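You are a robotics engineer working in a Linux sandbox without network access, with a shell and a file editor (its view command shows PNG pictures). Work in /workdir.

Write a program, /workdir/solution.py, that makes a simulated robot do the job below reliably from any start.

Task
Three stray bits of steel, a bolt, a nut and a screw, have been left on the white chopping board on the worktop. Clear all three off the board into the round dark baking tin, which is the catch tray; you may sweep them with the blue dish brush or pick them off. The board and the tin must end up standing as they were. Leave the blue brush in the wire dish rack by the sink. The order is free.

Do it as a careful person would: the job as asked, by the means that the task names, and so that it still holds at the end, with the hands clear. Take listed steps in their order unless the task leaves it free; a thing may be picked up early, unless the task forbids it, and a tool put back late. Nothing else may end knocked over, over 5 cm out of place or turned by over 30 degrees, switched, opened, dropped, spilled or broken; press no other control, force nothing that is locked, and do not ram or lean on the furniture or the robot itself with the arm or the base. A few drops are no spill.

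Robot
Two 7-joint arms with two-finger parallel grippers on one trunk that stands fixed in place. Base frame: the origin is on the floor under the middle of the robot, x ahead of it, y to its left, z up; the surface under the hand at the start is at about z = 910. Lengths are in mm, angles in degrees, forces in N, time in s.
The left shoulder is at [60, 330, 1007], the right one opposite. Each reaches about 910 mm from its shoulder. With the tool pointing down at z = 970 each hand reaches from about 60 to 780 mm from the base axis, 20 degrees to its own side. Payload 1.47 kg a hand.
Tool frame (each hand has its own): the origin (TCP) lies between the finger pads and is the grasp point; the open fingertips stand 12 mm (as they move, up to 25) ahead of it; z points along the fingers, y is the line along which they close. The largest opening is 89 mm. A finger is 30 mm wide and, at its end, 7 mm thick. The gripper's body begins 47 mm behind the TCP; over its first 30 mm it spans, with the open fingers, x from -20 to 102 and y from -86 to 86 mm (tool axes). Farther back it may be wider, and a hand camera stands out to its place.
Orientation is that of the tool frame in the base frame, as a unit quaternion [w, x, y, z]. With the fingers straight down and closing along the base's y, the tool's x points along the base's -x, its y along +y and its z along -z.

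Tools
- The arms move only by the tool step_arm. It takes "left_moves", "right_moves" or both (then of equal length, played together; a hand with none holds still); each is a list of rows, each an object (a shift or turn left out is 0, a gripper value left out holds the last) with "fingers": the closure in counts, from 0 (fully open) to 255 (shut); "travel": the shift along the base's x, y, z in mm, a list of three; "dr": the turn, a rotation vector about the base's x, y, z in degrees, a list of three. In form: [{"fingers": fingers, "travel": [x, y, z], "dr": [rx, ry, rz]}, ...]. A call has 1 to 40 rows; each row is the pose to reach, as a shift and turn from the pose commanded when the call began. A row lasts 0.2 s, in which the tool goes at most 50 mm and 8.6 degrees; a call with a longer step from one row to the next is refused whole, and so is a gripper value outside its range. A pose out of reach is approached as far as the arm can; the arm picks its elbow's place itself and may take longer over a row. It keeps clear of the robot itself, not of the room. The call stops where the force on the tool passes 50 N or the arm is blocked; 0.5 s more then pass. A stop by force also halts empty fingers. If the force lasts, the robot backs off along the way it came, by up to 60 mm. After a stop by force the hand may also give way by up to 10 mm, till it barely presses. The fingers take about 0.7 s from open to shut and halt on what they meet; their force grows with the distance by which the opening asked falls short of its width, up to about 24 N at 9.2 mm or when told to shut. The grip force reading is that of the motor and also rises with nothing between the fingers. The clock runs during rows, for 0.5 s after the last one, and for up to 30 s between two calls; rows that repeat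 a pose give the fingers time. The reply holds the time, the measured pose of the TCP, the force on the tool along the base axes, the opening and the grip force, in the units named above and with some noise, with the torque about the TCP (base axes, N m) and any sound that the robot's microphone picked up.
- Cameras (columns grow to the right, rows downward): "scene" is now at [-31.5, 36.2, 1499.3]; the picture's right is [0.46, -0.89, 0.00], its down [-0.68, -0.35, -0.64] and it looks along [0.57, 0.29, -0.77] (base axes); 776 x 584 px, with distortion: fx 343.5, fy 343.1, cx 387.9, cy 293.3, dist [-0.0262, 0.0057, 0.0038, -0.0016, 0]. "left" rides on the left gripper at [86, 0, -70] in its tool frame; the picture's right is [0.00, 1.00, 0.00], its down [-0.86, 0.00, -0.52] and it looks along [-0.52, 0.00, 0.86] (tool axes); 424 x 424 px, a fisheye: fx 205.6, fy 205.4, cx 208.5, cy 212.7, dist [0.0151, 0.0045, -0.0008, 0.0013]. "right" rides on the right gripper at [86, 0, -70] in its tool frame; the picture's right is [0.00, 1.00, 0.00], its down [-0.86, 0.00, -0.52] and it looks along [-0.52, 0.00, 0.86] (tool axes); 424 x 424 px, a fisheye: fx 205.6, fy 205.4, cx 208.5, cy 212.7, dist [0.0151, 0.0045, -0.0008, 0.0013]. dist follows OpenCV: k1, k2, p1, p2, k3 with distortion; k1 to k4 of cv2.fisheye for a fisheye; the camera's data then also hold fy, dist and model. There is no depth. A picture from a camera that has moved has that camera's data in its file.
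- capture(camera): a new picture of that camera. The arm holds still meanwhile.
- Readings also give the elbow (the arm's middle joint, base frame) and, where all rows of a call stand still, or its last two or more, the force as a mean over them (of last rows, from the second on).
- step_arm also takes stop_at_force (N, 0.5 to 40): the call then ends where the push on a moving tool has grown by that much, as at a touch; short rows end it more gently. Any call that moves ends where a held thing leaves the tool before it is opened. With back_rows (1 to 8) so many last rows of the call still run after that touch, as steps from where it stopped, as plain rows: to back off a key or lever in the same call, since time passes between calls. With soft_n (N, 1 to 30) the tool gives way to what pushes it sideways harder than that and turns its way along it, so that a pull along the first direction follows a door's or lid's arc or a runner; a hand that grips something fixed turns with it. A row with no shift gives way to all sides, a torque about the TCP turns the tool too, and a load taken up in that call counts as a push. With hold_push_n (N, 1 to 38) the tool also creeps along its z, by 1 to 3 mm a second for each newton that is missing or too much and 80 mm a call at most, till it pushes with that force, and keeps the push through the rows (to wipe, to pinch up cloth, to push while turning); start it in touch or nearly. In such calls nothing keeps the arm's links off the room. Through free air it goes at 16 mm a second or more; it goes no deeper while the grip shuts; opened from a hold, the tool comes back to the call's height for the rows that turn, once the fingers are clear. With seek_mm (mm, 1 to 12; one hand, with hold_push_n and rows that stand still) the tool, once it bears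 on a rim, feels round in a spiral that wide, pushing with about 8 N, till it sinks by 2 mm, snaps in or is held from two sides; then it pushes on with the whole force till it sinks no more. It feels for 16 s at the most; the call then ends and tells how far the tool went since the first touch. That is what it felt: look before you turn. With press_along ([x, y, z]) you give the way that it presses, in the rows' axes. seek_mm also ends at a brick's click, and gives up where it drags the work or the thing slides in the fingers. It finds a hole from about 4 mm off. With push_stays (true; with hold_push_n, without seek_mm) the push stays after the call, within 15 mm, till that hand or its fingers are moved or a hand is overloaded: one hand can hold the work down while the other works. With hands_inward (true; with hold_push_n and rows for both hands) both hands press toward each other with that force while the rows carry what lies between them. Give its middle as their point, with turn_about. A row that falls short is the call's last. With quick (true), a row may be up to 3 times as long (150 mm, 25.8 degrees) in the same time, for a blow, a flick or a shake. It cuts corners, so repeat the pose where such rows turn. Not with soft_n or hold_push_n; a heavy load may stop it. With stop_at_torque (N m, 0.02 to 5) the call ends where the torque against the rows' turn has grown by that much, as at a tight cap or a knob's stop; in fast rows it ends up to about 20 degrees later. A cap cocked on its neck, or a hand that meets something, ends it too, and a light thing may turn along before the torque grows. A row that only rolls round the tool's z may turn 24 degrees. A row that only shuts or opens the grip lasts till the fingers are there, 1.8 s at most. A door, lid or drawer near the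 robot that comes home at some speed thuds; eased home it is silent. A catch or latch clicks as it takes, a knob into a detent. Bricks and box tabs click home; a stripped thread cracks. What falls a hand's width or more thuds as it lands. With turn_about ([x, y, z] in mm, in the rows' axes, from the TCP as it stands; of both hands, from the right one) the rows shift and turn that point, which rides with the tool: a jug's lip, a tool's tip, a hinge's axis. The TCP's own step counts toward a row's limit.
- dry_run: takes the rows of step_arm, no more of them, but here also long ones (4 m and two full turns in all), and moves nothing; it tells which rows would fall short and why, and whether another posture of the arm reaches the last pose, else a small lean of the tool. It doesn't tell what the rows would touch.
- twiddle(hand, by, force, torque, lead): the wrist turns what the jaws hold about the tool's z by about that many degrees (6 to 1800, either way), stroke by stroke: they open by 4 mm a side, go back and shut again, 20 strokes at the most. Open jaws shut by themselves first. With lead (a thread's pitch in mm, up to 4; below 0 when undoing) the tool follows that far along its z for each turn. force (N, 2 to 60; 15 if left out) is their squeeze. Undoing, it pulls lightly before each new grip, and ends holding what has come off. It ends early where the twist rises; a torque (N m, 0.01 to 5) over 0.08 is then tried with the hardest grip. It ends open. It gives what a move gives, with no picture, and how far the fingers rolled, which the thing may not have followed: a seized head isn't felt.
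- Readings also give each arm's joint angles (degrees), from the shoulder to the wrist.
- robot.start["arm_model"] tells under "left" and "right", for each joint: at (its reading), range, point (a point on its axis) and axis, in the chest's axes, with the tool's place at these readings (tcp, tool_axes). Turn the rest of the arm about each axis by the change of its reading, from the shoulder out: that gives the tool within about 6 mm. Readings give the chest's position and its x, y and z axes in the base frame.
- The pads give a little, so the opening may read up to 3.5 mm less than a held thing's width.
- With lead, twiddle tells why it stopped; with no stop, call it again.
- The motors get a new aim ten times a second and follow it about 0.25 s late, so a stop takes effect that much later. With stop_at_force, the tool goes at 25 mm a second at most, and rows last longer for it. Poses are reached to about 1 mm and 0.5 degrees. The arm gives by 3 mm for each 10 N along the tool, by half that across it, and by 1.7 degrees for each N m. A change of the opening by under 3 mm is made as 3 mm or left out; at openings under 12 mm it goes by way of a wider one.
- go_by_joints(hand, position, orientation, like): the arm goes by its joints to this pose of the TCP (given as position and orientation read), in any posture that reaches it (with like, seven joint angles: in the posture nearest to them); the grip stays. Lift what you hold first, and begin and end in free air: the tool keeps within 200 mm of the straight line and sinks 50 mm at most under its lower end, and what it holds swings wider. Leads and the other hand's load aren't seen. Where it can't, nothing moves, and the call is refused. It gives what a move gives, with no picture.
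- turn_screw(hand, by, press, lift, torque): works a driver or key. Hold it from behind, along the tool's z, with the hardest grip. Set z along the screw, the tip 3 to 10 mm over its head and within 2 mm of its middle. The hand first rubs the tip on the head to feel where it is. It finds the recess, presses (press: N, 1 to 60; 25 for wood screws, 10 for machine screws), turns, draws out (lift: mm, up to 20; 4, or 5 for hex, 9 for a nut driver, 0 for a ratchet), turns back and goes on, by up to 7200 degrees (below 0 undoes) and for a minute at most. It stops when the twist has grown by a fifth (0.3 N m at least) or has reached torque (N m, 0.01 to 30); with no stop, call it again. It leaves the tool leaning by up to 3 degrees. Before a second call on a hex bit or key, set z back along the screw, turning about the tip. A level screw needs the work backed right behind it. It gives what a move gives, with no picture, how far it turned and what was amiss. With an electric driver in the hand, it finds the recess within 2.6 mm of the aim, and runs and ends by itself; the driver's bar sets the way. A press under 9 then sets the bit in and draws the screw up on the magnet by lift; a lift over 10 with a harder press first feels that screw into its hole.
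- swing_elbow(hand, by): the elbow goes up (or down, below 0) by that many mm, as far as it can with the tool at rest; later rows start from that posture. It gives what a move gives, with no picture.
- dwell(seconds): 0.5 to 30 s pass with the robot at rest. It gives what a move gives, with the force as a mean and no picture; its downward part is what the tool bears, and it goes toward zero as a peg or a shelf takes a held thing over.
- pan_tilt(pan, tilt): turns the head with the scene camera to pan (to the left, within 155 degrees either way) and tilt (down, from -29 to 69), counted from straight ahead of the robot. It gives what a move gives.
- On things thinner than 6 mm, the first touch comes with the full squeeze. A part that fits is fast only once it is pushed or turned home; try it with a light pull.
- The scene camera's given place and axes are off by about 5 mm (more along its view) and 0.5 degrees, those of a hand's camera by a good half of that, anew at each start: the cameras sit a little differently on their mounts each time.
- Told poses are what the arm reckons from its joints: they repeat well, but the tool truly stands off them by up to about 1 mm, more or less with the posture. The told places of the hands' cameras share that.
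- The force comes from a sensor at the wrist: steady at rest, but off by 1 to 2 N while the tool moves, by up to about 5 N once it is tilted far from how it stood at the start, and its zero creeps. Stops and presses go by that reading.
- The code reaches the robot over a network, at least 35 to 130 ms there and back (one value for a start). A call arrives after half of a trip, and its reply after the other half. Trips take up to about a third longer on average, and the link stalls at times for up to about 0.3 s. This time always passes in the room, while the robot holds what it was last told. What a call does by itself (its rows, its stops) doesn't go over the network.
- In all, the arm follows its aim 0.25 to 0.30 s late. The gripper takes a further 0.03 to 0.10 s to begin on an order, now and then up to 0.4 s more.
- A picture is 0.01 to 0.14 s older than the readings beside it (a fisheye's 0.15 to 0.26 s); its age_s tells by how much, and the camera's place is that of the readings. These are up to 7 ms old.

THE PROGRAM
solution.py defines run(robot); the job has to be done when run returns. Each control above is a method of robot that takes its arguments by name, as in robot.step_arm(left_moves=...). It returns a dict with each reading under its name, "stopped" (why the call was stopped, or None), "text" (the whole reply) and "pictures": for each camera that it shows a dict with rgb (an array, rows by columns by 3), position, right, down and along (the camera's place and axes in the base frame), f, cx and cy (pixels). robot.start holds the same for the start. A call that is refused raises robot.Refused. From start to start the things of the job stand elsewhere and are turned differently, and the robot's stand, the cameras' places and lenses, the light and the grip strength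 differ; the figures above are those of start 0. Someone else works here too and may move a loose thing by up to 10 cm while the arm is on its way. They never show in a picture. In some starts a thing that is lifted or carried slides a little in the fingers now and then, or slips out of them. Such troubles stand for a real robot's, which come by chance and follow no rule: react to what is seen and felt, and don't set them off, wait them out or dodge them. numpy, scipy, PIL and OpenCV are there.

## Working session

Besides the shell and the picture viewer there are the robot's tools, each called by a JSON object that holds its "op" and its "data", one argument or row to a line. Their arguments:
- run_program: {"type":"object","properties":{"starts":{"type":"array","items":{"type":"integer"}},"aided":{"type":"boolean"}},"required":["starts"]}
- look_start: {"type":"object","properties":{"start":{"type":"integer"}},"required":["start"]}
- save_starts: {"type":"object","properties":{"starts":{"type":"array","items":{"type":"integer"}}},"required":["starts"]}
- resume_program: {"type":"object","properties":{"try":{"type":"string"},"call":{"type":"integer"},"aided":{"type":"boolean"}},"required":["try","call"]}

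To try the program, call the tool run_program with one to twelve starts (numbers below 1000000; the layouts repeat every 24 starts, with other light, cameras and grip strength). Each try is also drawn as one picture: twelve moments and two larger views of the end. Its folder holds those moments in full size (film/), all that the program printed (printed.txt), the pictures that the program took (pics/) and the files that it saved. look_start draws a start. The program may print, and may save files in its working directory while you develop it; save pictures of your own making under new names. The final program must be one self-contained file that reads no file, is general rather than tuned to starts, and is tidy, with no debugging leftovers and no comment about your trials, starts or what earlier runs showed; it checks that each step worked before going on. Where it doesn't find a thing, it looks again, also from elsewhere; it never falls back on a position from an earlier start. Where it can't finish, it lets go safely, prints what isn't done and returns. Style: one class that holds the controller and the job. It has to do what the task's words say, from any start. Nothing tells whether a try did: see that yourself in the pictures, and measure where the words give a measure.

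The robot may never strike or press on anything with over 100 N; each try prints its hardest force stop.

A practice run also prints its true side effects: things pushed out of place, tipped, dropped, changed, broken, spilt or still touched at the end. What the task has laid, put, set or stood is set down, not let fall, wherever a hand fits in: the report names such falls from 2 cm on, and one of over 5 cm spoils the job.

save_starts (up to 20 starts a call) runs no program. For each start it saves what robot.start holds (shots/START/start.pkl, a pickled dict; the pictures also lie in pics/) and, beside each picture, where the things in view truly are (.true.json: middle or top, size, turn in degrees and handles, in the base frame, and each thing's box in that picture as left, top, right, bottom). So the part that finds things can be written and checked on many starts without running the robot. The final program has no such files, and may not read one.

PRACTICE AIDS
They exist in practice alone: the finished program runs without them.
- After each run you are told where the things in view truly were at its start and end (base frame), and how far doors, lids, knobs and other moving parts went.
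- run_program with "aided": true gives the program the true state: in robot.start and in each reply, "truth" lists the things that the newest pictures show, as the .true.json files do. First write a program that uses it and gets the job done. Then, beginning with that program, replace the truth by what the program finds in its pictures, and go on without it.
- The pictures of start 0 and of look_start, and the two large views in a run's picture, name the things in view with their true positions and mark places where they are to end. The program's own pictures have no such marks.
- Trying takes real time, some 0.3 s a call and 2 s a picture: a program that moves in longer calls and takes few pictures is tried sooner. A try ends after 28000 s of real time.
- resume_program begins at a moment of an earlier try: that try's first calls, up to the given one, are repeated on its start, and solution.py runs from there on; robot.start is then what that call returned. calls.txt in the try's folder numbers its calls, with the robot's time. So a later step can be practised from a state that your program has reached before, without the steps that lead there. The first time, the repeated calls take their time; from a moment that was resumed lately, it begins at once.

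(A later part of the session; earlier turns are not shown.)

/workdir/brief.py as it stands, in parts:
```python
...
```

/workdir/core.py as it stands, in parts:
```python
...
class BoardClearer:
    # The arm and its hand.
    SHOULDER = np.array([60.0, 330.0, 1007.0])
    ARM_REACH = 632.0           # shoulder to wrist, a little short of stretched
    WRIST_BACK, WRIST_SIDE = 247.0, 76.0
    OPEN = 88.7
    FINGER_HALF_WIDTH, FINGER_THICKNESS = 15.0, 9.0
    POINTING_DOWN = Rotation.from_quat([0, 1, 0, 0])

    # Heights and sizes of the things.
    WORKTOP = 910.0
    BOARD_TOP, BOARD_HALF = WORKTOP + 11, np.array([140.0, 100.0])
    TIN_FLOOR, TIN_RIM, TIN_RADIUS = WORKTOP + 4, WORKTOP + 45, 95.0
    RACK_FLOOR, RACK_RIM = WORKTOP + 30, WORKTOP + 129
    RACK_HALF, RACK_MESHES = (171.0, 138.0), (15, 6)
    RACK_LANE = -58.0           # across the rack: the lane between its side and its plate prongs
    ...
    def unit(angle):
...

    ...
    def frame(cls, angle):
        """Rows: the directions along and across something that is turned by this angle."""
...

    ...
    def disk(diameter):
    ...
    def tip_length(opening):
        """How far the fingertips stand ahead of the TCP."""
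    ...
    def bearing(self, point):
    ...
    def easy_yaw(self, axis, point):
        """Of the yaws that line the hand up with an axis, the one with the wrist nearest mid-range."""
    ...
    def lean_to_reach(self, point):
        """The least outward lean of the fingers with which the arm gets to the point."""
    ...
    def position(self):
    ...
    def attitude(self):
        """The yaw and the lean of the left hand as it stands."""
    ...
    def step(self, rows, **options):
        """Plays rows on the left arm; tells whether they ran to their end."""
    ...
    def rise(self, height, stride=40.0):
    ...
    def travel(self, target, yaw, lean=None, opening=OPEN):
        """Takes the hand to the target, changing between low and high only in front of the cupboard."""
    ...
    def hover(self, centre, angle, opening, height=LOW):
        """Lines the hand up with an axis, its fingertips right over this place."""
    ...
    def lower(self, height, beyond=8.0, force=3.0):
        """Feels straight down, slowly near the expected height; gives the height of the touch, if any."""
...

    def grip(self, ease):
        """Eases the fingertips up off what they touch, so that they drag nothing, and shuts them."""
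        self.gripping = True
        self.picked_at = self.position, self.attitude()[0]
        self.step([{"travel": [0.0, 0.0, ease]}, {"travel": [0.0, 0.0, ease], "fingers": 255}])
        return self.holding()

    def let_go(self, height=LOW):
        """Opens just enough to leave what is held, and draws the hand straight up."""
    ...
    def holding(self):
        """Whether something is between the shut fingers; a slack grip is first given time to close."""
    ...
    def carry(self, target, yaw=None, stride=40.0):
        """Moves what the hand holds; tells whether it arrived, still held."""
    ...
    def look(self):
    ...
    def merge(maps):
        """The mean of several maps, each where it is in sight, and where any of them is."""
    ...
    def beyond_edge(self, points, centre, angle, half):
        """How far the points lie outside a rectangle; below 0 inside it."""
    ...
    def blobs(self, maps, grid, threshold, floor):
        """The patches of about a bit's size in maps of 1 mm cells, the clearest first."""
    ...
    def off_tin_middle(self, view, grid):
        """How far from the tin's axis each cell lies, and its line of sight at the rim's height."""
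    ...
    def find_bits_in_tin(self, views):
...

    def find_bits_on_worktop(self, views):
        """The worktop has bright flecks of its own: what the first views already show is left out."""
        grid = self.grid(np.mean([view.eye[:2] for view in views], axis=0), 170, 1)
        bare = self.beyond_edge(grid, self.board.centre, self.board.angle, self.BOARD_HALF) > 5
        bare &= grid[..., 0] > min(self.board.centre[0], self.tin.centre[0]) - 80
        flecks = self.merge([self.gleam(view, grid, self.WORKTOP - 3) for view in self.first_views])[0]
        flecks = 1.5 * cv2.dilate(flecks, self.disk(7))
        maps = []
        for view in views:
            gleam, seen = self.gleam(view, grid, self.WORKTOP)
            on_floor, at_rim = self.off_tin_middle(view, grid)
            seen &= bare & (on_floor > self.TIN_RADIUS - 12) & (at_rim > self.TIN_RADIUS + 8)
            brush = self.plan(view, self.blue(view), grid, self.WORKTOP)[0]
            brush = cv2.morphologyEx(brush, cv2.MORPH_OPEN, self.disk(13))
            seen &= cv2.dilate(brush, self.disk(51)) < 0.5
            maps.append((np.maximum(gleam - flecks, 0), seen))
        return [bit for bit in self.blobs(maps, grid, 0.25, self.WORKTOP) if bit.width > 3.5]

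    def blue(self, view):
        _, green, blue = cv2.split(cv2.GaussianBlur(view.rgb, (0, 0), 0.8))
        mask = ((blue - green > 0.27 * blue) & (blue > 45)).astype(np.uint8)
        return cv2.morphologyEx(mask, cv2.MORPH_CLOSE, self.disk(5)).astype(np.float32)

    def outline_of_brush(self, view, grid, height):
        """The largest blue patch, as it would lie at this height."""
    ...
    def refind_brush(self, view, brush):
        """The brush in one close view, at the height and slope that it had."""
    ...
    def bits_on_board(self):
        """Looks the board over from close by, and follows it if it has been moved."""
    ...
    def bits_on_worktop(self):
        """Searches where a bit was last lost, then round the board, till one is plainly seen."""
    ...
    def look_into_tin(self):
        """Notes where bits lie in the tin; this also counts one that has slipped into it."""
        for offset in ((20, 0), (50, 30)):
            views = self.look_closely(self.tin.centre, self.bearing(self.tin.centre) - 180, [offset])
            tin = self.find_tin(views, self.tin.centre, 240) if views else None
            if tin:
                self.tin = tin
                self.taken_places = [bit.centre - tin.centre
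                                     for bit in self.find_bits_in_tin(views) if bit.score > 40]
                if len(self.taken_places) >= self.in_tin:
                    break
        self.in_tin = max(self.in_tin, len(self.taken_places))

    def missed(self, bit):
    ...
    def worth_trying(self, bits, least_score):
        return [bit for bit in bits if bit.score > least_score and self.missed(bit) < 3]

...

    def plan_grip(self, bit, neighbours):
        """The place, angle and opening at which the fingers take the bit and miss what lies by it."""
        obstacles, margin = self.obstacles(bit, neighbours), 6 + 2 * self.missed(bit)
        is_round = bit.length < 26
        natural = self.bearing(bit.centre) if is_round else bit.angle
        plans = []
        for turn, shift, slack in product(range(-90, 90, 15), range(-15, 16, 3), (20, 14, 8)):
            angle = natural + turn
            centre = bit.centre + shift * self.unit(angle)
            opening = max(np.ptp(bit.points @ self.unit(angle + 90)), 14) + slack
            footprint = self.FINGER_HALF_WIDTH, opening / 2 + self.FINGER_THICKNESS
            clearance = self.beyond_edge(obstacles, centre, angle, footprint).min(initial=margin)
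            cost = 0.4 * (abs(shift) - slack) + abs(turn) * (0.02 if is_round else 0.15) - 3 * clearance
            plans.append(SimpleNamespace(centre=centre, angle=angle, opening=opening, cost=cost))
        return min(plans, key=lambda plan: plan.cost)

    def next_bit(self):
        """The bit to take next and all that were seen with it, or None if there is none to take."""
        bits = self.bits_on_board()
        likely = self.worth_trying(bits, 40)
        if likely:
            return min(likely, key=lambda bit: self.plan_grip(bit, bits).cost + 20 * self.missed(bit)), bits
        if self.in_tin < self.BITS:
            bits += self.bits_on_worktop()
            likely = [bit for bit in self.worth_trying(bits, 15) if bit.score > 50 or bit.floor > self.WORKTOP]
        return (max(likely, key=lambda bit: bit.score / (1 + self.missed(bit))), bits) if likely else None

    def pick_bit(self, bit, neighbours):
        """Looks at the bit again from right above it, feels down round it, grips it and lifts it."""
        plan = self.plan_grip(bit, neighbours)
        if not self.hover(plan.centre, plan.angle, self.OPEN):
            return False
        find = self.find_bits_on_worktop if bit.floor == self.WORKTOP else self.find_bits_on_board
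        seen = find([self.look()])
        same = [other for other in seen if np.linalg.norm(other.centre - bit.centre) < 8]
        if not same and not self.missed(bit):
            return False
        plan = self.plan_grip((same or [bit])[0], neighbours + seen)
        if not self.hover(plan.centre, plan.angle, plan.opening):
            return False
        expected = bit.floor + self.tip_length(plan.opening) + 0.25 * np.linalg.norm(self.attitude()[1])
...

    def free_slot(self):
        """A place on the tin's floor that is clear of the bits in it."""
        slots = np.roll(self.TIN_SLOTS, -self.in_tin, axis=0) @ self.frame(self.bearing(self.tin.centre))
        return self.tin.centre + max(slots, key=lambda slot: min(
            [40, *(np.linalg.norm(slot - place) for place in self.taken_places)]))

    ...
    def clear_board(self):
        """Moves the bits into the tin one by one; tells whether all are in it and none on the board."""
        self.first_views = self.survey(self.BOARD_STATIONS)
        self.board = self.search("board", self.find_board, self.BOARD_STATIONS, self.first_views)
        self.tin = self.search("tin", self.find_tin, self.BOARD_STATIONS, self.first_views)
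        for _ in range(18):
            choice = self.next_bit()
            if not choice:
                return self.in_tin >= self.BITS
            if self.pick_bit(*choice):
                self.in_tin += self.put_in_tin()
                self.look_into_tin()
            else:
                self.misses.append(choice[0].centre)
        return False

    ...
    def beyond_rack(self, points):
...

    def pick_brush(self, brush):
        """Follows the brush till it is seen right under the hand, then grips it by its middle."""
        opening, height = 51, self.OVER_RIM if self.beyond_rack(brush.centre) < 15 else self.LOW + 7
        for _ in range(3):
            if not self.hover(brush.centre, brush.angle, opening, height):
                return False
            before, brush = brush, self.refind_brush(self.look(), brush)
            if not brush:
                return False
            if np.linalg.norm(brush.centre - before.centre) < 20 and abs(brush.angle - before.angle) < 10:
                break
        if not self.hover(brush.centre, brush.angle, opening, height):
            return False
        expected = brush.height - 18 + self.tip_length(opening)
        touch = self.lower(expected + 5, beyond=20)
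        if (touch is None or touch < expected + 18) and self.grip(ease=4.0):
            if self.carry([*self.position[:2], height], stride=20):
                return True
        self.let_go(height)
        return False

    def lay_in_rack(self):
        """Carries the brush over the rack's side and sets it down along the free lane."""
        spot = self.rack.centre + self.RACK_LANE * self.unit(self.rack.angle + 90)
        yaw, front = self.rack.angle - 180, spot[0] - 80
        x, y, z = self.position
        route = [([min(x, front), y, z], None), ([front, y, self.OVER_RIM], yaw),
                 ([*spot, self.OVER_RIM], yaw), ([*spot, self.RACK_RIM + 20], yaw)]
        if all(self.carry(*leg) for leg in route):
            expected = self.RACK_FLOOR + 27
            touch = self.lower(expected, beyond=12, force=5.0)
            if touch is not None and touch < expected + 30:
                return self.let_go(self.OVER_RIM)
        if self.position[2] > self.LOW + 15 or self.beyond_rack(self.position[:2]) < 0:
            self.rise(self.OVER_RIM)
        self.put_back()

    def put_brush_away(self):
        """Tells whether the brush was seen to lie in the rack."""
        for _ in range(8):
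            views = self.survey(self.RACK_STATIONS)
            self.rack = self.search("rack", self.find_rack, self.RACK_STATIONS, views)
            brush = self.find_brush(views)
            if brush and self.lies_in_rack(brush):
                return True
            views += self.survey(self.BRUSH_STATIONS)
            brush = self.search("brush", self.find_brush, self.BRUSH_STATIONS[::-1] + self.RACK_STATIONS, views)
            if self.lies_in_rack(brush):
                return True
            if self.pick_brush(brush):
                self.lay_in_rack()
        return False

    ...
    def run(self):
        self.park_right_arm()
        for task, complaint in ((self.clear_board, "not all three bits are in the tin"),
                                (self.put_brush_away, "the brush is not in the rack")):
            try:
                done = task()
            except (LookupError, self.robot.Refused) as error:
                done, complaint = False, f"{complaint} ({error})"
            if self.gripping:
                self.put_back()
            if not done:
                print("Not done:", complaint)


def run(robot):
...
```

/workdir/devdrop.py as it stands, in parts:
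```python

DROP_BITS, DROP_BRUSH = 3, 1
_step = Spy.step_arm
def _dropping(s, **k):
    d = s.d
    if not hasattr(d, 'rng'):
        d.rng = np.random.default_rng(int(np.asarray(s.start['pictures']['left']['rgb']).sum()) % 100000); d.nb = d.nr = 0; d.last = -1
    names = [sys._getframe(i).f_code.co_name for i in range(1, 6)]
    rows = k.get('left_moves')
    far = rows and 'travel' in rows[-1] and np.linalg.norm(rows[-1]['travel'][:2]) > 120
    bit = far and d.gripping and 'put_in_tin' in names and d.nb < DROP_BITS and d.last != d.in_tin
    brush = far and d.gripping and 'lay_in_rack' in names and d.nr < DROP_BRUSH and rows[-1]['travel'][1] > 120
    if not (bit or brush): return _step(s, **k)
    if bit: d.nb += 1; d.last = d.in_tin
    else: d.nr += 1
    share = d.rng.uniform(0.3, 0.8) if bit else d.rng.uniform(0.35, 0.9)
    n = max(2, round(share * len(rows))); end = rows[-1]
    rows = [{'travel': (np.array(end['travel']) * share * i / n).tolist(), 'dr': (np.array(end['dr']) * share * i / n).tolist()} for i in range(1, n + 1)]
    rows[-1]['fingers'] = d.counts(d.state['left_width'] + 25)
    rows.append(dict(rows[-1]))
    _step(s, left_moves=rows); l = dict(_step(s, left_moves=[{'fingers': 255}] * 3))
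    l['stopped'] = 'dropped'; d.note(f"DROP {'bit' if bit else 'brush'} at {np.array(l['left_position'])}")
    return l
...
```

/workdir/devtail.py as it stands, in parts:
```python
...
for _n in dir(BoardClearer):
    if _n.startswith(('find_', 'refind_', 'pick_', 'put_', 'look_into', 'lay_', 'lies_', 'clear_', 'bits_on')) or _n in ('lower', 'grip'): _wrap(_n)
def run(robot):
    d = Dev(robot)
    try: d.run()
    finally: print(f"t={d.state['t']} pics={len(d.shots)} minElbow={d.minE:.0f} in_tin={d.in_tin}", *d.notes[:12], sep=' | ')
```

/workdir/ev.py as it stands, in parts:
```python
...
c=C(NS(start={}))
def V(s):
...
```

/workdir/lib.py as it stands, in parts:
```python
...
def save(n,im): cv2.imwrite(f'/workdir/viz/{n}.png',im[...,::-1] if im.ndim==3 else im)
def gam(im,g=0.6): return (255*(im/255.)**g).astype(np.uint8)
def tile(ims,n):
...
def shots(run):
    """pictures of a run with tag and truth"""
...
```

```bash
cd /workdir && cp core.py core_v1.py && python3 - <<'EOF'
s=open('core.py').read()
def swap(a,b,new):
    global s
    i=s.index(a); j=s.index(b,i); s=s[:i]+new+s[j:]
def rep(a,b):
    global s
    assert s.count(a)==1,(a,s.count(a)); s=s.replace(a,b)

swap("    def find_bits_on_worktop","    def blue(self",'''    def find_bits_on_worktop(self, views):
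        """The worktop has bright flecks of its own: what the first views already show is left out."""
        grid = self.grid(np.mean([view.eye[:2] for view in views], axis=0), 170, 1)
        bare = self.beyond_edge(grid, self.board.centre, self.board.angle, self.BOARD_HALF) > 3
        ahead, left = np.moveaxis(grid - self.board.centre, -1, 0)
        bare &= (left < 0) | (left < 170) & (ahead < 40)        # clear of the rack and the kitchen roll
        flecks = self.merge([self.gleam(view, grid, self.WORKTOP - 3) for view in self.first_views])[0]
        flecks = 1.5 * cv2.dilate(flecks, self.disk(7))
        maps = []
        for view in views:
            gleam, seen = self.gleam(view, grid, self.WORKTOP)
            on_floor, at_rim = self.off_tin_middle(view, grid)
            seen &= bare & (on_floor > self.TIN_RADIUS - 12) & (at_rim > self.TIN_RADIUS + 8)
            maps.append((np.maximum(gleam - flecks, 0), seen))
        return [bit for bit in self.blobs(maps, grid, 0.25, self.WORKTOP) if bit.width > 3.5 and bit.length < 45]

''')

rep('''    def grip(self, ease):
        """Eases the fingertips up off what they touch, so that they drag nothing, and shuts them."""
        self.gripping = True
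        self.picked_at = self.position, self.attitude()[0]
        self.step([{"travel": [0.0, 0.0, ease]}, {"travel": [0.0, 0.0, ease], "fingers": 255}])
        return self.holding()
''','''    def grip(self, ease, slide=(0.0, 0.0)):
        """Eases the fingertips up off what they touch, slides them in round the thing and shuts them."""
        rows = [{"travel": [0.0, 0.0, ease]}]
        if np.any(slide):
            rows += [{"travel": [*shift, ease]} for shift in np.linspace((0, 0), slide, 8)[1:].tolist()]
            self.step(rows, stop_at_force=4.0)
            rows = [{"travel": [0.0, 0.0, 0.0]}]
        self.gripping = True
        self.picked_at = self.position, self.attitude()[0]
        self.step([*rows, {**rows[0], "fingers": 255}])
        return self.holding()
''')

swap("    def plan_grip","    def free_slot",'''    def plan_grip(self, bit, neighbours):
        """How the fingers come down clear of what lies by the bit, and how far they then slide to it."""
        obstacles, margin = self.obstacles(bit, neighbours), 7 + 2 * self.missed(bit)
        is_round = bit.length < 26
        natural = self.bearing(bit.centre) if is_round else bit.angle
        plans = []
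        for turn, shift, slack in product(range(-90, 90, 15), range(-32, 33, 4), (20, 14, 8)):
            angle = natural + turn
            centre = bit.centre + shift * self.unit(angle)
            opening = max(np.ptp(bit.points @ self.unit(angle + 90)), 14) + slack
            footprint = self.FINGER_HALF_WIDTH, opening / 2 + self.FINGER_THICKNESS
            clearance = self.beyond_edge(obstacles, centre, angle, footprint).min(initial=margin)
            cost = 0.4 * (abs(shift) - slack) + abs(turn) * (0.02 if is_round else 0.15) - 3 * clearance
            slide = (np.clip(shift, -8, 8) - shift) * self.unit(angle)
            plans.append(SimpleNamespace(centre=centre, angle=angle, opening=opening, slide=slide, cost=cost))
        return min(plans, key=lambda plan: plan.cost)

    def next_bit(self):
        """The bit to take next and all that were seen with it, or None if there is none to take."""
        bits, some_missing = self.bits_on_board(), self.in_tin < self.BITS
        likely = self.worth_trying(bits, 15 if some_missing else 40)
        if likely:
            return min(likely, key=lambda bit: self.plan_grip(bit, bits).cost + 20 * self.missed(bit)
                       - min(bit.score, 40)), bits
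        if some_missing:
            bits += self.bits_on_worktop()
            likely = self.worth_trying(bits, 50)
        return (max(likely, key=lambda bit: bit.score / (1 + self.missed(bit))), bits) if likely else None

    def pick_bit(self, bit, neighbours):
        """Looks at the bit again from right above it, feels down round it, grips it and lifts it."""
        plan = self.plan_grip(bit, neighbours)
        if not self.hover(plan.centre, plan.angle, self.OPEN):
            return False
        find = self.find_bits_on_worktop if bit.floor == self.WORKTOP else self.find_bits_on_board
        seen = find([self.look()])
        same = [other for other in seen
                if np.linalg.norm(other.centre - bit.centre) < 8 and other.score > 0.4 * bit.score]
        if not same and not self.missed(bit):
            return False
        plan = self.plan_grip((same or [bit])[0], neighbours + seen)
        if not self.hover(plan.centre, plan.angle, plan.opening):
            return False
        expected = bit.floor + self.tip_length(plan.opening) + 0.25 * np.linalg.norm(self.attitude()[1])
        touch = self.lower(expected)
        if touch is not None and touch < expected + 4 and self.grip(1.2, plan.slide):
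            self.rise(self.LOW, stride=20)
            return True
        self.let_go()
        return False

''')
rep("self.missed(bit) < 3]","self.missed(bit) < 4]")
rep("for _ in range(18):","for _ in range(24):")
rep('''                self.taken_places = [bit.centre - tin.centre
                                     for bit in self.find_bits_in_tin(views) if bit.score > 40]
''','''                self.taken_places = [bit.centre - tin.centre for bit in self.find_bits_in_tin(views)
                                     if bit.score > 40 for _ in range(2 if bit.length > 40 else 1)]
''')

swap("    def pick_brush","    def lay_in_rack",'''    def cramped(self, brush):
        """Whether the brush lies outside the rack, but so close that the hand would meet the rim."""
        body = brush.centre + self.HAND_OUTLINE @ self.frame(self.easy_yaw(brush.angle, brush.centre) + 180)
        return self.beyond_rack(brush.centre) > 10 and self.beyond_rack(body).min() < 30

    def draw_brush_out(self, brush):
        """Presses shut fingers on the handle, the hand's flat side to the rack, and drags the brush away."""
        away = self.unit(self.rack.angle - 90)
        over = [*brush.centre + 10 * away, self.OVER_RIM]
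        if self.travel(over, self.rack.angle - 270, self.lean_to_reach(np.array(over)) - 8 * away, opening=0):
            expected = brush.height + 10 + self.tip_length(0)
            touch = self.lower(expected, beyond=25)
            if touch is not None and touch < expected + 20:
                self.step([{"travel": [*(5.0 * row * away).tolist(), 0.0]} for row in range(25)], hold_push_n=4.0)
            self.rise(self.OVER_RIM, stride=20)

    def pick_brush(self, brush):
        """Follows the brush till it is seen right under the hand, then grips it by its middle."""
        opening, height = 51, self.OVER_RIM if self.beyond_rack(brush.centre) <= 10 else self.LOW + 7
        for _ in range(3):
            if not self.hover(brush.centre, brush.angle, opening, height):
                return False
            before, brush = brush, self.refind_brush(self.look(), brush)
            if not brush or height < self.OVER_RIM and self.beyond_rack(brush.centre) <= 10 or self.cramped(brush):
                return False
            if np.linalg.norm(brush.centre - before.centre) < 20 and abs(brush.angle - before.angle) < 10:
                break
        if not self.hover(brush.centre, brush.angle, opening, height):
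            return False
        expected = brush.height - 18 + self.tip_length(opening)
        touch = self.lower(expected + 5, beyond=20)
        if (touch is None or touch < expected + 18) and self.grip(ease=4.0):
            if self.carry([*self.position[:2], height], stride=20):
                return True
        self.let_go(height)
        return False

''')
rep('''            if self.pick_brush(brush):
                self.lay_in_rack()''','''            if self.cramped(brush):
                self.draw_brush_out(brush)
            elif self.pick_brush(brush):
                self.lay_in_rack()''')
rep('''    POINTING_DOWN = Rot''','''    HAND_OUTLINE = np.array([(-20, -86), (-20, 86), (20, -86), (20, 86), (102, -45), (102, 45)])
    POINTING_DOWN = Rot''')
rep('''((self.clear_board, "not all three bits are in the tin"),
                                (self.put_brush_away, "the brush is not in the rack")):''','''((self.put_brush_away, "the brush is not in the rack"),
                                (self.clear_board, "not all three bits are in the tin")):''')
rep('''                print("Not done:", complaint)
''','''                print("Not done:", complaint)
        self.travel([self.FRONT, self.SHOULDER[1], self.HIGH], -180)
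''')
open('core.py','w').write(s)
EOF
sed -i "s/'lay_', 'lies_',/'lay_', 'lies_', 'cramped', 'draw_', 'plan_grip_x',/" devtail.py
sed -i 's/^DROP_BITS, DROP_BRUSH = 3, 1/DROP_BITS, DROP_BRUSH = 2, 1/; s/d.rng.uniform(0.35, 0.9)/d.rng.uniform(0.35, 0.65)/; s/d.rng.uniform(0.3, 0.8)/d.rng.uniform(0.3, 0.65)/' devdrop.py
sed -i 's/\*d.notes\[:12\]/*[n for n in d.notes if not n.startswith("put_")][:10]/' devtail.py
cat core.py devtail.py devdrop.py > solution.py && python3 -c "import solution"
```

```text
(no output)
```

{"op": "run_program", "data": {
  "starts": [55,56,58,60],
  "aided": true
}}

```text
start 55: the program ran to its end; ended at 312 s after 233 calls; force stops 0; side effects: dish brush tipped; picture: runs/011_start55/film.png
truly, at the start (base frame, mm): bolt middle [600.0, 260.0, 926.0], turned -90.0 degrees; sandwich tin middle [514.0, 0.0, 933.0], turned -178.0 degrees; steel nut middle [520.0, 260.0, 924.0], turned -90.0 degrees; dish brush middle [497.0, 463.0, 930.0], turned 53.0 degrees; dish rack top [590.0, 730.0, 941.0], turned 0.0 degrees; dishwasher start button middle [404.0, 95.0, 794.0], slid to -0.0 (shut 0.0, open 3.0); dishwasher programme button middle [404.0, 151.0, 794.0], slid to -0.0 (shut 0.0, open 3.0); chopping board middle [560.0, 230.0, 915.0], turned 0.0 degrees; front left burner cap middle [565.0, -270.0, 940.0], turned -90.0 degrees; front left pan support middle [565.0, -270.0, 938.0], turned -90.0 degrees; oven function knob middle [395.0, -230.0, 792.0], turned to 0.0 degrees (shut 0.0, open 180.0)
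truly, at the end (base frame, mm): bolt middle [512.0, 41.0, 919.0], turned 54.0 degrees; sandwich tin middle [514.0, 0.0, 933.0], turned -178.0 degrees; steel nut middle [475.0, -10.0, 917.0], turned -116.0 degrees; dish brush middle [600.0, 738.0, 953.0], turned -7.0 degrees; dish rack top [590.0, 730.0, 941.0], turned 0.0 degrees; chopping board middle [560.0, 230.0, 915.0], turned 0.0 degrees; gas hob front left knob middle [460.0, -440.0, 929.0], turned to 0.0 degrees (shut 0.0, open 160.0); gas hob back left knob middle [460.0, -506.0, 929.0], turned to 0.0 degrees (shut 0.0, open 160.0); gas hob back right knob middle [460.0, -572.0, 929.0], turned to 0.0 degrees (shut 0.0, open 160.0); front left burner cap middle [565.0, -270.0, 940.0], turned -90.0 degrees; front left pan support middle [565.0, -270.0, 938.0], turned -90.0 degrees; oven temperature knob middle [395.0, -405.0, 792.0], turned to 0.0 degrees (shut 0.0, open 260.0); oven function knob middle [395.0, -230.0, 792.0], turned to 0.0 degrees (shut 0.0, open 180.0); dishwasher programme button middle [404.0, 151.0, 794.0], slid to -0.0 (shut 0.0, open 3.0); kitchen roll middle [810.0, 426.0, 1043.0], turned -90.0 degrees; dishwasher start button middle [404.0, 95.0, 794.0], slid to -0.0 (shut 0.0, open 3.0)
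truly, parts that move: dishwasher start button slides from 0 (shut) to 3 (open) mm: -0 at the start, -0 to -0 on the way, -0 at the end; dishwasher programme button slides from 0 (shut) to 3 (open) mm: -0 at the start, -0 to -0 on the way, -0 at the end; oven function knob turns from 0 (shut) to 180 (open) degrees: 0 at the start, 0 to 0 on the way, 0 at the end; gas hob front left knob turns from 0 (shut) to 160 (open) degrees: 0 at the start, 0 to 0 on the way, 0 at the end; gas hob back left knob turns from 0 (shut) to 160 (open) degrees: 0 at the start, 0 to 0 on the way, 0 at the end; gas hob back right knob turns from 0 (shut) to 160 (open) degrees: 0 at the start, 0 to 0 on the way, 0 at the end; oven temperature knob turns from 0 (shut) to 260 (open) degrees: 0 at the start, 0 to 0 on the way, 0 at the end; gas hob front right knob turns from 0 (shut) to 160 (open) degrees: 0 at the start, 0 to 0 on the way, 0 at the end
Not done: not all three bits are in the tin
t=311.5 pics=73 minElbow=1203 in_tin=2 | DROP brush at [ 540.6  569.8 1105.1] | DROP bit at [548.3 154.7 995.4] | DROP bit at [538.8  61.9 995.3] | pick_bit failed t=210.0 | pick_bit failed t=235.5 | pick_bit failed t=259.7 | pick_bit failed t=282.7

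start 56: the program ran to its end; ended at 492 s after 278 calls; force stops 0; side effects: dish brush tipped; dish brush was dropped, not set down; picture: runs/011_start56/film.png
truly, at the start (base frame, mm): bolt middle [445.0, 320.0, 926.0], turned -90.0 degrees; sandwich tin middle [420.0, 41.0, 933.0], turned -166.0 degrees; steel nut middle [365.0, 320.0, 924.0], turned -90.0 degrees; steel screw middle [405.0, 250.0, 925.0], turned -90.0 degrees; dish brush middle [431.0, 478.0, 930.0], turned -23.0 degrees; dish rack top [490.0, 730.0, 941.0], turned 0.0 degrees; chopping board middle [405.0, 290.0, 915.0], turned 0.0 degrees; kitchen roll middle [655.0, 486.0, 1043.0], turned -90.0 degrees; front left burner cap middle [465.0, -270.0, 940.0], turned -90.0 degrees; front left pan support middle [465.0, -270.0, 938.0], turned -90.0 degrees; dishwasher start button middle [304.0, 95.0, 794.0], slid to -0.0 (shut 0.0, open 3.0); dishwasher programme button middle [304.0, 151.0, 794.0], slid to -0.0 (shut 0.0, open 3.0); kitchen roll holder middle [670.0, 475.0, 1084.0], turned -90.0 degrees
truly, at the end (base frame, mm): bolt middle [423.0, 77.0, 919.0], turned -129.0 degrees; sandwich tin middle [420.0, 41.0, 933.0], turned -166.0 degrees; steel nut middle [383.0, 29.0, 917.0], turned -127.0 degrees; steel screw middle [437.0, 26.0, 918.0], turned -129.0 degrees; dish brush middle [414.0, 619.0, 920.0], turned -2.0 degrees; chopping board middle [405.0, 290.0, 915.0], turned 0.0 degrees; gas hob front left knob middle [360.0, -440.0, 929.0], turned to 0.0 degrees (shut 0.0, open 160.0); kitchen roll middle [655.0, 486.0, 1043.0], turned -90.0 degrees; gas hob back left knob middle [360.0, -506.0, 929.0], turned to 0.0 degrees (shut 0.0, open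 160.0); front left burner cap middle [465.0, -270.0, 940.0], turned -90.0 degrees; front left pan support middle [465.0, -270.0, 938.0], turned -90.0 degrees; gas hob back right knob middle [360.0, -572.0, 929.0], turned to 0.0 degrees (shut 0.0, open 160.0); kitchen roll holder middle [670.0, 475.0, 1084.0], turned -90.0 degrees; dishwasher power button middle [304.0, 406.0, 794.0], slid to -0.0 (shut 0.0, open 3.0); gas hob front right knob middle [360.0, -638.0, 929.0], turned to 0.0 degrees (shut 0.0, open 160.0); oven temperature knob middle [295.0, -405.0, 792.0], turned to 0.0 degrees (shut 0.0, open 260.0)
truly, parts that move: dishwasher start button slides from 0 (shut) to 3 (open) mm: -0 at the start, -0 to -0 on the way, -0 at the end; dishwasher programme button slides from 0 (shut) to 3 (open) mm: -0 at the start, -0 to -0 on the way, -0 at the end; gas hob front left knob turns from 0 (shut) to 160 (open) degrees: 0 at the start, 0 to 0 on the way, 0 at the end; gas hob back left knob turns from 0 (shut) to 160 (open) degrees: 0 at the start, 0 to 0 on the way, 0 at the end; gas hob back right knob turns from 0 (shut) to 160 (open) degrees: 0 at the start, 0 to 0 on the way, 0 at the end; gas hob front right knob turns from 0 (shut) to 160 (open) degrees: 0 at the start, 0 to 0 on the way, 0 at the end; oven temperature knob turns from 0 (shut) to 260 (open) degrees: 0 at the start, 0 to 0 on the way, 0 at the end; tap lever turns from 0 (shut) to 60 (open) degrees: -0 at the start, -0 to -0 on the way, -0 at the end
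Not done: the brush is not in the rack
t=492.4 pics=88 minElbow=1189 in_tin=3 | DROP brush at [ 447.4  601.  1105.3] | DROP bit at [409.4 169.4 994.8] | pick_bit failed t=378.1 | DROP bit at [406.6 183.5 995.1]

start 58: the program ran to its end; ended at 410 s after 220 calls; force stops 0; side effects: dish brush was dropped, not set down; picture: runs/011_start58/film.png
truly, at the start (base frame, mm): bolt middle [507.0, 270.0, 926.0], turned -90.0 degrees; sandwich tin middle [470.0, -10.0, 933.0], turned 43.0 degrees; steel nut middle [427.0, 270.0, 924.0], turned -90.0 degrees; steel screw middle [467.0, 200.0, 925.0], turned -90.0 degrees; dish brush middle [497.0, 441.0, 930.0], turned -27.0 degrees; dish rack top [540.0, 680.0, 941.0], turned 0.0 degrees; dish rack middle [531.0, 744.0, 973.0], turned 0.0 degrees; chopping board middle [467.0, 240.0, 915.0], turned 0.0 degrees; kitchen roll middle [717.0, 436.0, 1043.0], turned -90.0 degrees; tap spout middle [239.0, 905.0, 1185.0], turned to 0.0 degrees (shut 0.0, open 100.0); dishwasher start button middle [354.0, 45.0, 794.0], slid to -0.0 (shut 0.0, open 3.0); dishwasher programme button middle [354.0, 101.0, 794.0], slid to -0.0 (shut 0.0, open 3.0); dishwasher power button middle [354.0, 356.0, 794.0], slid to -0.0 (shut 0.0, open 3.0); tap lever middle [355.0, 900.0, 992.0], turned to -0.0 degrees (shut 0.0, open 60.0); kitchen roll holder middle [732.0, 425.0, 1084.0], turned -90.0 degrees
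truly, at the end (base frame, mm): bolt middle [470.0, 25.0, 919.0], turned 142.0 degrees; sandwich tin middle [470.0, -10.0, 933.0], turned 43.0 degrees; steel nut middle [428.0, -21.0, 917.0], turned -117.0 degrees; steel screw middle [485.0, -29.0, 918.0], turned -130.0 degrees; dish brush middle [479.0, 571.0, 928.0], turned 1.0 degrees; chopping board middle [467.0, 240.0, 915.0], turned 0.0 degrees; kitchen roll middle [717.0, 436.0, 1043.0], turned -90.0 degrees; gas hob front left knob middle [410.0, -490.0, 929.0], turned to 0.0 degrees (shut 0.0, open 160.0); dishwasher power button middle [354.0, 356.0, 794.0], slid to -0.0 (shut 0.0, open 3.0); front left burner cap middle [515.0, -320.0, 940.0], turned -90.0 degrees; front left pan support middle [515.0, -320.0, 938.0], turned -90.0 degrees; gas hob back left knob middle [410.0, -556.0, 929.0], turned to 0.0 degrees (shut 0.0, open 160.0); kitchen roll holder middle [732.0, 425.0, 1084.0], turned -90.0 degrees; gas hob back right knob middle [410.0, -622.0, 929.0], turned to 0.0 degrees (shut 0.0, open 160.0); dishwasher programme button middle [354.0, 101.0, 794.0], slid to -0.0 (shut 0.0, open 3.0); oven function knob middle [345.0, -280.0, 792.0], turned to 0.0 degrees (shut 0.0, open 180.0)
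truly, parts that move: tap spout turns from 0 (shut) to 100 (open) degrees: 0 at the start, 0 to 0 on the way, 0 at the end; dishwasher start button slides from 0 (shut) to 3 (open) mm: -0 at the start, -0 to -0 on the way, -0 at the end; dishwasher programme button slides from 0 (shut) to 3 (open) mm: -0 at the start, -0 to -0 on the way, -0 at the end; dishwasher power button slides from 0 (shut) to 3 (open) mm: -0 at the start, -0 to -0 on the way, -0 at the end; tap lever turns from 0 (shut) to 60 (open) degrees: -0 at the start, -0 to -0 on the way, -0 at the end; gas hob front left knob turns from 0 (shut) to 160 (open) degrees: 0 at the start, 0 to 0 on the way, 0 at the end; gas hob back left knob turns from 0 (shut) to 160 (open) degrees: 0 at the start, 0 to 0 on the way, 0 at the end; gas hob back right knob turns from 0 (shut) to 160 (open) degrees: 0 at the start, 0 to 0 on the way, 0 at the end
Not done: the brush is not in the rack
t=410.2 pics=61 minElbow=1271 in_tin=3 | DROP brush at [ 499.4  544.8 1105. ] | DROP bit at [479.7 159.6 994.9] | DROP bit at [489.7 130.  995.2]

start 60: the program ran to its end; ended at 558 s after 357 calls; force stops 0; side effects: dish brush was dropped, not set down; picture: runs/011_start60/film.png
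truly, at the start (base frame, mm): bolt middle [550.0, 224.0, 926.0], turned -90.0 degrees; sandwich tin middle [617.0, -48.0, 933.0], turned -168.0 degrees; steel nut middle [470.0, 224.0, 924.0], turned -90.0 degrees; dish brush middle [543.0, 394.0, 930.0], turned -148.0 degrees; dish rack top [540.0, 680.0, 941.0], turned 0.0 degrees; chopping board middle [510.0, 194.0, 915.0], turned 0.0 degrees; dishwasher start button middle [354.0, 45.0, 794.0], slid to -0.0 (shut 0.0, open 3.0); dishwasher programme button middle [354.0, 101.0, 794.0], slid to -0.0 (shut 0.0, open 3.0)
truly, at the end (base frame, mm): bolt middle [620.0, -11.0, 919.0], turned 145.0 degrees; sandwich tin middle [617.0, -48.0, 933.0], turned -168.0 degrees; steel nut middle [580.0, -61.0, 917.0], turned -99.0 degrees; steel screw middle [630.0, -57.0, 918.0], turned -48.0 degrees; dish brush middle [538.0, 558.0, 930.0], turned 171.0 degrees; chopping board middle [510.0, 194.0, 915.0], turned 0.0 degrees; gas hob front left knob middle [410.0, -490.0, 929.0], turned to 0.0 degrees (shut 0.0, open 160.0); front left burner cap middle [515.0, -320.0, 940.0], turned -90.0 degrees; front left pan support middle [515.0, -320.0, 938.0], turned -90.0 degrees; gas hob back left knob middle [410.0, -556.0, 929.0], turned to 0.0 degrees (shut 0.0, open 160.0); dishwasher power button middle [354.0, 356.0, 794.0], slid to -0.0 (shut 0.0, open 3.0); kitchen roll middle [760.0, 390.0, 1043.0], turned -90.0 degrees; oven function knob middle [345.0, -280.0, 792.0], turned to 0.0 degrees (shut 0.0, open 180.0); oven temperature knob middle [345.0, -455.0, 792.0], turned to 0.0 degrees (shut 0.0, open 260.0); kitchen roll holder middle [775.0, 379.0, 1084.0], turned -90.0 degrees; dishwasher programme button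 middle [354.0, 101.0, 794.0], slid to -0.0 (shut 0.0, open 3.0)
truly, parts that move: dishwasher start button slides from 0 (shut) to 3 (open) mm: -0 at the start, -0 to -0 on the way, -0 at the end; dishwasher programme button slides from 0 (shut) to 3 (open) mm: -0 at the start, -0 to -0 on the way, -0 at the end; gas hob front left knob turns from 0 (shut) to 160 (open) degrees: 0 at the start, 0 to 0 on the way, 0 at the end; gas hob back left knob turns from 0 (shut) to 160 (open) degrees: 0 at the start, 0 to 0 on the way, 0 at the end; gas hob back right knob turns from 0 (shut) to 160 (open) degrees: 0 at the start, 0 to 0 on the way, 0 at the end; oven function knob turns from 0 (shut) to 180 (open) degrees: 0 at the start, 0 to 0 on the way, 0 at the end; oven temperature knob turns from 0 (shut) to 260 (open) degrees: 0 at the start, 0 to 0 on the way, 0 at the end; gas hob front right knob turns from 0 (shut) to 160 (open) degrees: 0 at the start, 0 to 0 on the way, 0 at the end
Not done: the brush is not in the rack
t=557.6 pics=127 minElbow=1186 in_tin=3 | DROP brush at [ 508.4  570.9 1105.4] | DROP bit at [568.4  47.1 994.7] | DROP bit at [565.7  65.2 994.9] | pick_bit failed t=485.3
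```

```bash
cd /workdir && python3 brief.py 011_start58 20 95 m | cut -c1-190 | head -70
```

```text
  20.5 l n4 [494.3, 441.0, 1001.7] F [-0.3, 0.1, -0.1] w 50.8 0.1
20.5 refind_brush -> {[499. 435.] 153.3 224.0 40.1 hei=933.3 slo=0.00}
20.5 cramped -> False
  21.9 l n4 [498.4, 435.0, 1001.7] F [-0.3, 0.2, -0.2] w 50.8 0.0
  24.6 l n5 [498.0, 435.2, 950.8] F [0.1, 0.2, -0.1] w 50.8 0.0
  28.1 l n19 [498.5, 435.3, 932.3] F [0.3, 0.1, 0.3] w 50.8 0.0 STOP 15  changed by as much as was asked; the commanded pose 
28.1 lower -> 932.3
  29.5 l n2 [498.2, 435.5, 936.6] F [-0.1, -0.1, -0.1] w 20.0 26.4
29.5 grip -> True
  30.9 l n4 [498.2, 434.2, 1001.7] F [-0.1, 0.0, -0.8] w 20.0 25.7
30.9 pick_brush -> True
  31.8 l n1 [463.9, 435.1, 1001.6] F [0.0, -0.1, -1.0] w 20.0 25.9
  33.2 l n4 [463.7, 434.3, 1104.9] F [0.0, 0.1, -1.0] w 20.0 25.2
  34.6 l n4 [499.4, 545.1, 1105.1] F [-0.1, 0.0, -0.2] w 44.4 0.0
  36.2 l n3 [499.4, 544.8, 1105.0] F [-0.2, 0.1, -0.1] w 0.0 20.8
36.2 NOTE DROP brush at [ 499.4  544.8 1105. ]
  37.0 l n1 [499.4, 544.8, 1105.0] F [-0.1, 0.0, -0.1] w 0.0 21.1
  38.0 l n1 [499.4, 544.2, 1105.0] F [-0.1, 0.1, -0.1] w 12.7 0.0
  38.8 l n1 [499.4, 544.2, 1105.0] F [0.0, 0.0, -0.2] w 12.7 0.0
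38.8 put_back -> None
38.8 lay_in_rack -> None
  42.0 l n13 [470.2, 610.1, 1150.6] F [0.2, 0.0, 0.0] w 88.8 0.0
42.0    MOVED dish brush [497.0, 441.0, 930.0] [471.0, 572.0, 929.0] -3.0 13
  43.5 l n4 [470.3, 710.7, 1149.4] F [0.1, 0.1, -0.2] w 88.8 0.1
43.5 find_brush -> None
  46.4 l n7 [419.2, 469.0, 1150.3] F [0.1, 0.0, 0.1] w 88.8 0.0
  47.8 l n4 [420.1, 330.3, 1149.5] F [0.1, 0.0, -0.2] w 88.8 0.1
47.8 find_brush -> {[471.2 572.2] hei=916.2 178.7 slo=0.00 mis=3.4}
47.8 lies_in_rack -> False
47.8 cramped -> True
  53.7 l n25 [471.8, 562.2, 1105.2] F [-0.1, -0.1, 0.2] w 0.0 21.0
  60.5 l n13 [471.7, 562.5, 964.5] F [-0.1, -0.1, 0.5] w 0.0 21.3 STOP 13  changed by as much as was asked; the commanded pos
60.5 lower -> 964.5
  66.1 l n25 [472.0, 447.6, 936.0] F [-0.1, 3.7, 5.6] w 0.0 21.0
  68.5 l n9 [471.2, 447.2, 1101.2] F [0.2, 0.2, -0.1] w 0.0 20.7
68.5 draw_brush_out -> None
  74.1 l n25 [470.1, 609.8, 1150.3] F [0.4, 0.1, 0.1] w 88.3 0.0
74.1    MOVED dish brush [471.0, 572.0, 929.0] [473.0, 575.0, 928.0] -2.0 11
  75.5 l n4 [470.3, 710.9, 1149.8] F [0.2, 0.2, -0.1] w 88.3 0.0
75.5 find_brush -> None
  78.4 l n7 [419.7, 468.6, 1150.0] F [0.3, 0.1, 0.1] w 88.3 0.1
  79.8 l n4 [419.9, 330.0, 1150.0] F [0.1, 0.5, 0.0] w 88.3 0.0
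79.8 find_brush -> {[474.3 574.4] hei=914.3 179.7 slo=0.00 mis=2.9}
79.8 lies_in_rack -> False
79.8 cramped -> True
  85.7 l n25 [474.6, 564.9, 1105.1] F [-0.1, 0.0, 0.2] w 0.0 21.3
  92.4 l n13 [474.8, 565.2, 964.1] F [0.2, 0.2, 0.7] w 0.0 20.8 STOP 13  changed by as much as was asked; the commanded pose 
92.4 lower -> 964.1
```

```bash
cd /workdir && python3 brief.py 011_start55 20 120 | grep -v "on_board\|lower ->" | cut -c1-170 | head -36; echo; python3 brief.py 011_start55 185 240 | grep -v "lower ->" | cut -c1-170
```

```text
20.1 refind_brush -> {[498.8 466.3] 52.5 234.2 42.9 hei=923.5 slo=0.00}
20.1 cramped -> False
  26.8 l n19 [499.1, 466.9, 932.7] F [-0.5, 0.1, 1.2] w 50.9 0.0 STOP 7  changed by as much as was asked; the commanded pose 
28.2 grip -> True
29.7 pick_brush -> True
35.6 NOTE DROP brush at [ 540.6  569.8 1105.1]
38.3 put_back -> None
38.3 lay_in_rack -> None
41.5    MOVED dish brush [497.0, 463.0, 930.0] [546.0, 421.0, 922.0] 32.0 142
43.1 find_brush -> {[535.1 410.7] hei=914.3 -145.1 slo=0.00 mis=33.1}
43.1 lies_in_rack -> False
48.4 find_brush -> {[532.7 417.5] hei=922.1 -140.3 slo=0.00 mis=24.3}
48.4 lies_in_rack -> False
48.4 cramped -> False
55.1 refind_brush -> {[534.6 420.5] -142.2 225.6 24.0 hei=922.1 slo=0.00}
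55.1 cramped -> False
  61.6 l n18 [534.5, 420.7, 933.1] F [-0.1, 0.3, 0.8] w 50.9 0.2 STOP 6  changed by as much as was asked; the commanded pose 
63.0 grip -> True
64.5 pick_brush -> True
  78.3 l n14 [589.1, 737.9, 970.0] F [0.5, 0.1, 1.1] w 19.2 27.7 STOP 8  changed by as much as was asked; the commanded pose 
81.4 lay_in_rack -> None
84.4    MOVED dish brush [546.0, 421.0, 922.0] [600.0, 738.0, 953.0] -7.0 142
86.1 find_brush -> {[590.  743.2] hei=950.0 179.4 slo=0.00 mis=21.6}
86.1 lies_in_rack -> True
86.1 put_brush_away -> True
  111.1 l n10 [596.9, 261.4, 945.4] F [0.0, 0.5, 0.9] w 35.5 0.1 STOP 8  changed by as much as was asked; the commanded pose 
112.6 grip -> True
113.9 pick_bit -> True
116.7 NOTE DROP bit at [548.3 154.7 995.4]
118.6 put_back -> None
118.6 put_in_tin -> False

  186.3 l n10 [557.4, 192.8, 945.5] F [0.2, 0.8, 0.6] w 34.1 0.2 STOP 8  changed by as much as was asked; the commanded pose 
187.9 grip -> True
189.2 pick_bit -> True
192.4 NOTE DROP bit at [538.8  61.9 995.3]
194.3 put_back -> None
194.3 put_in_tin -> False
195.7 in_tin -> [{[511.5  44.1] 143.6 33.2 7.0 223.0}, {[474.4  -9.1] 173.9 15.3 15.9 136.8}]
197.7    MOVED steel screw [560.0, 191.0, 925.0] [543.0, 97.0, 914.0] -116.0 0
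199.4 on_board -> []
203.8 on_worktop -> [{[535.5 104.4] 158.6 15.0 4.0 27.8}]
207.0 on_worktop -> [{[539.9  99.6] 154.4 28.8 5.4 113.5}, {[710.4 150.2] 50.0 8.4 5.2 18.6}]
210.0 on_worktop -> []
210.0 pick_bit -> False
215.1 on_board -> []
220.9 on_worktop -> []
224.1 on_worktop -> [{[541.5  99.5] 152.7 31.5 5.9 123.2}]
227.0 on_worktop -> []
  232.7 l n13 [544.5, 111.1, 943.7] F [0.3, 0.6, 0.6] w 51.6 0.5 STOP 3  changed by as much as was asked; the commanded pose 
235.5 pick_bit -> False
```

```bash
cd /workdir && cat > dbg1.py <<'EOF'
from ev import *
ims=[];rows={}
for r in sorted(glob.glob('runs/00[689]_*')+glob.glob('runs/01?_*')):
  sh=shots(r); last=None
  for i,s in enumerate(sh):
    if 'brush' not in s['tag'] or 'dish brush' not in s['truth']: continue
    t=s['truth']['dish brush']; v=V(s); ce=np.array(t['centre'])
    if abs(v.eye[1]-ce[1])>130: continue
    o=c.outline_of_brush(v,c.grid(ce[:2],200,2),ce[2])
    if not o or o.length<190: continue
    inr=ce[2]>945; close=v.eye[2]<1150
    key=('rack' if inr else 'top','close' if close else 'high','tipped' if t['tilt']>60 else 'upright')
    rows.setdefault(key,[]).append(round(o.width))
    if len(rows[key])<=1 and len(ims)<8:
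        g=c.grid(ce[:2],150,1); ims.append(gam(c.plan(v,v.rgb,g,float(ce[2]))[0].astype(np.uint8)[::-1,::-1][:,60:-60].copy(),0.7)); print(key,r,i)
for k,v in rows.items(): print(k,len(v),np.percentile(v,[0,10,50,90,100]))
save('d1',cv2.resize(tile(ims,6),None,fx=1.2,fy=1.2))
EOF
python3 dbg1.py
```

```text
('top', 'high', 'upright') runs/006_start24 22
('top', 'close', 'upright') runs/006_start24 24
('rack', 'high', 'upright') runs/006_start24 25
('top', 'high', 'tipped') runs/010_start56 82
('top', 'close', 'tipped') runs/010_start56 92
('rack', 'high', 'tipped') runs/010_start56 98
('top', 'high', 'upright') 98 [35.  37.  38.5 40.  42. ]
('top', 'close', 'upright') 51 [36. 37. 40. 42. 43.]
('rack', 'high', 'upright') 36 [36. 37. 38. 40. 42.]
('top', 'high', 'tipped') 25 [18.  18.4 23.  24.  26. ]
('top', 'close', 'tipped') 9 [18.  18.  19.  23.2 24. ]
('rack', 'high', 'tipped') 6 [24.  24.  24.  25.5 26. ]
```

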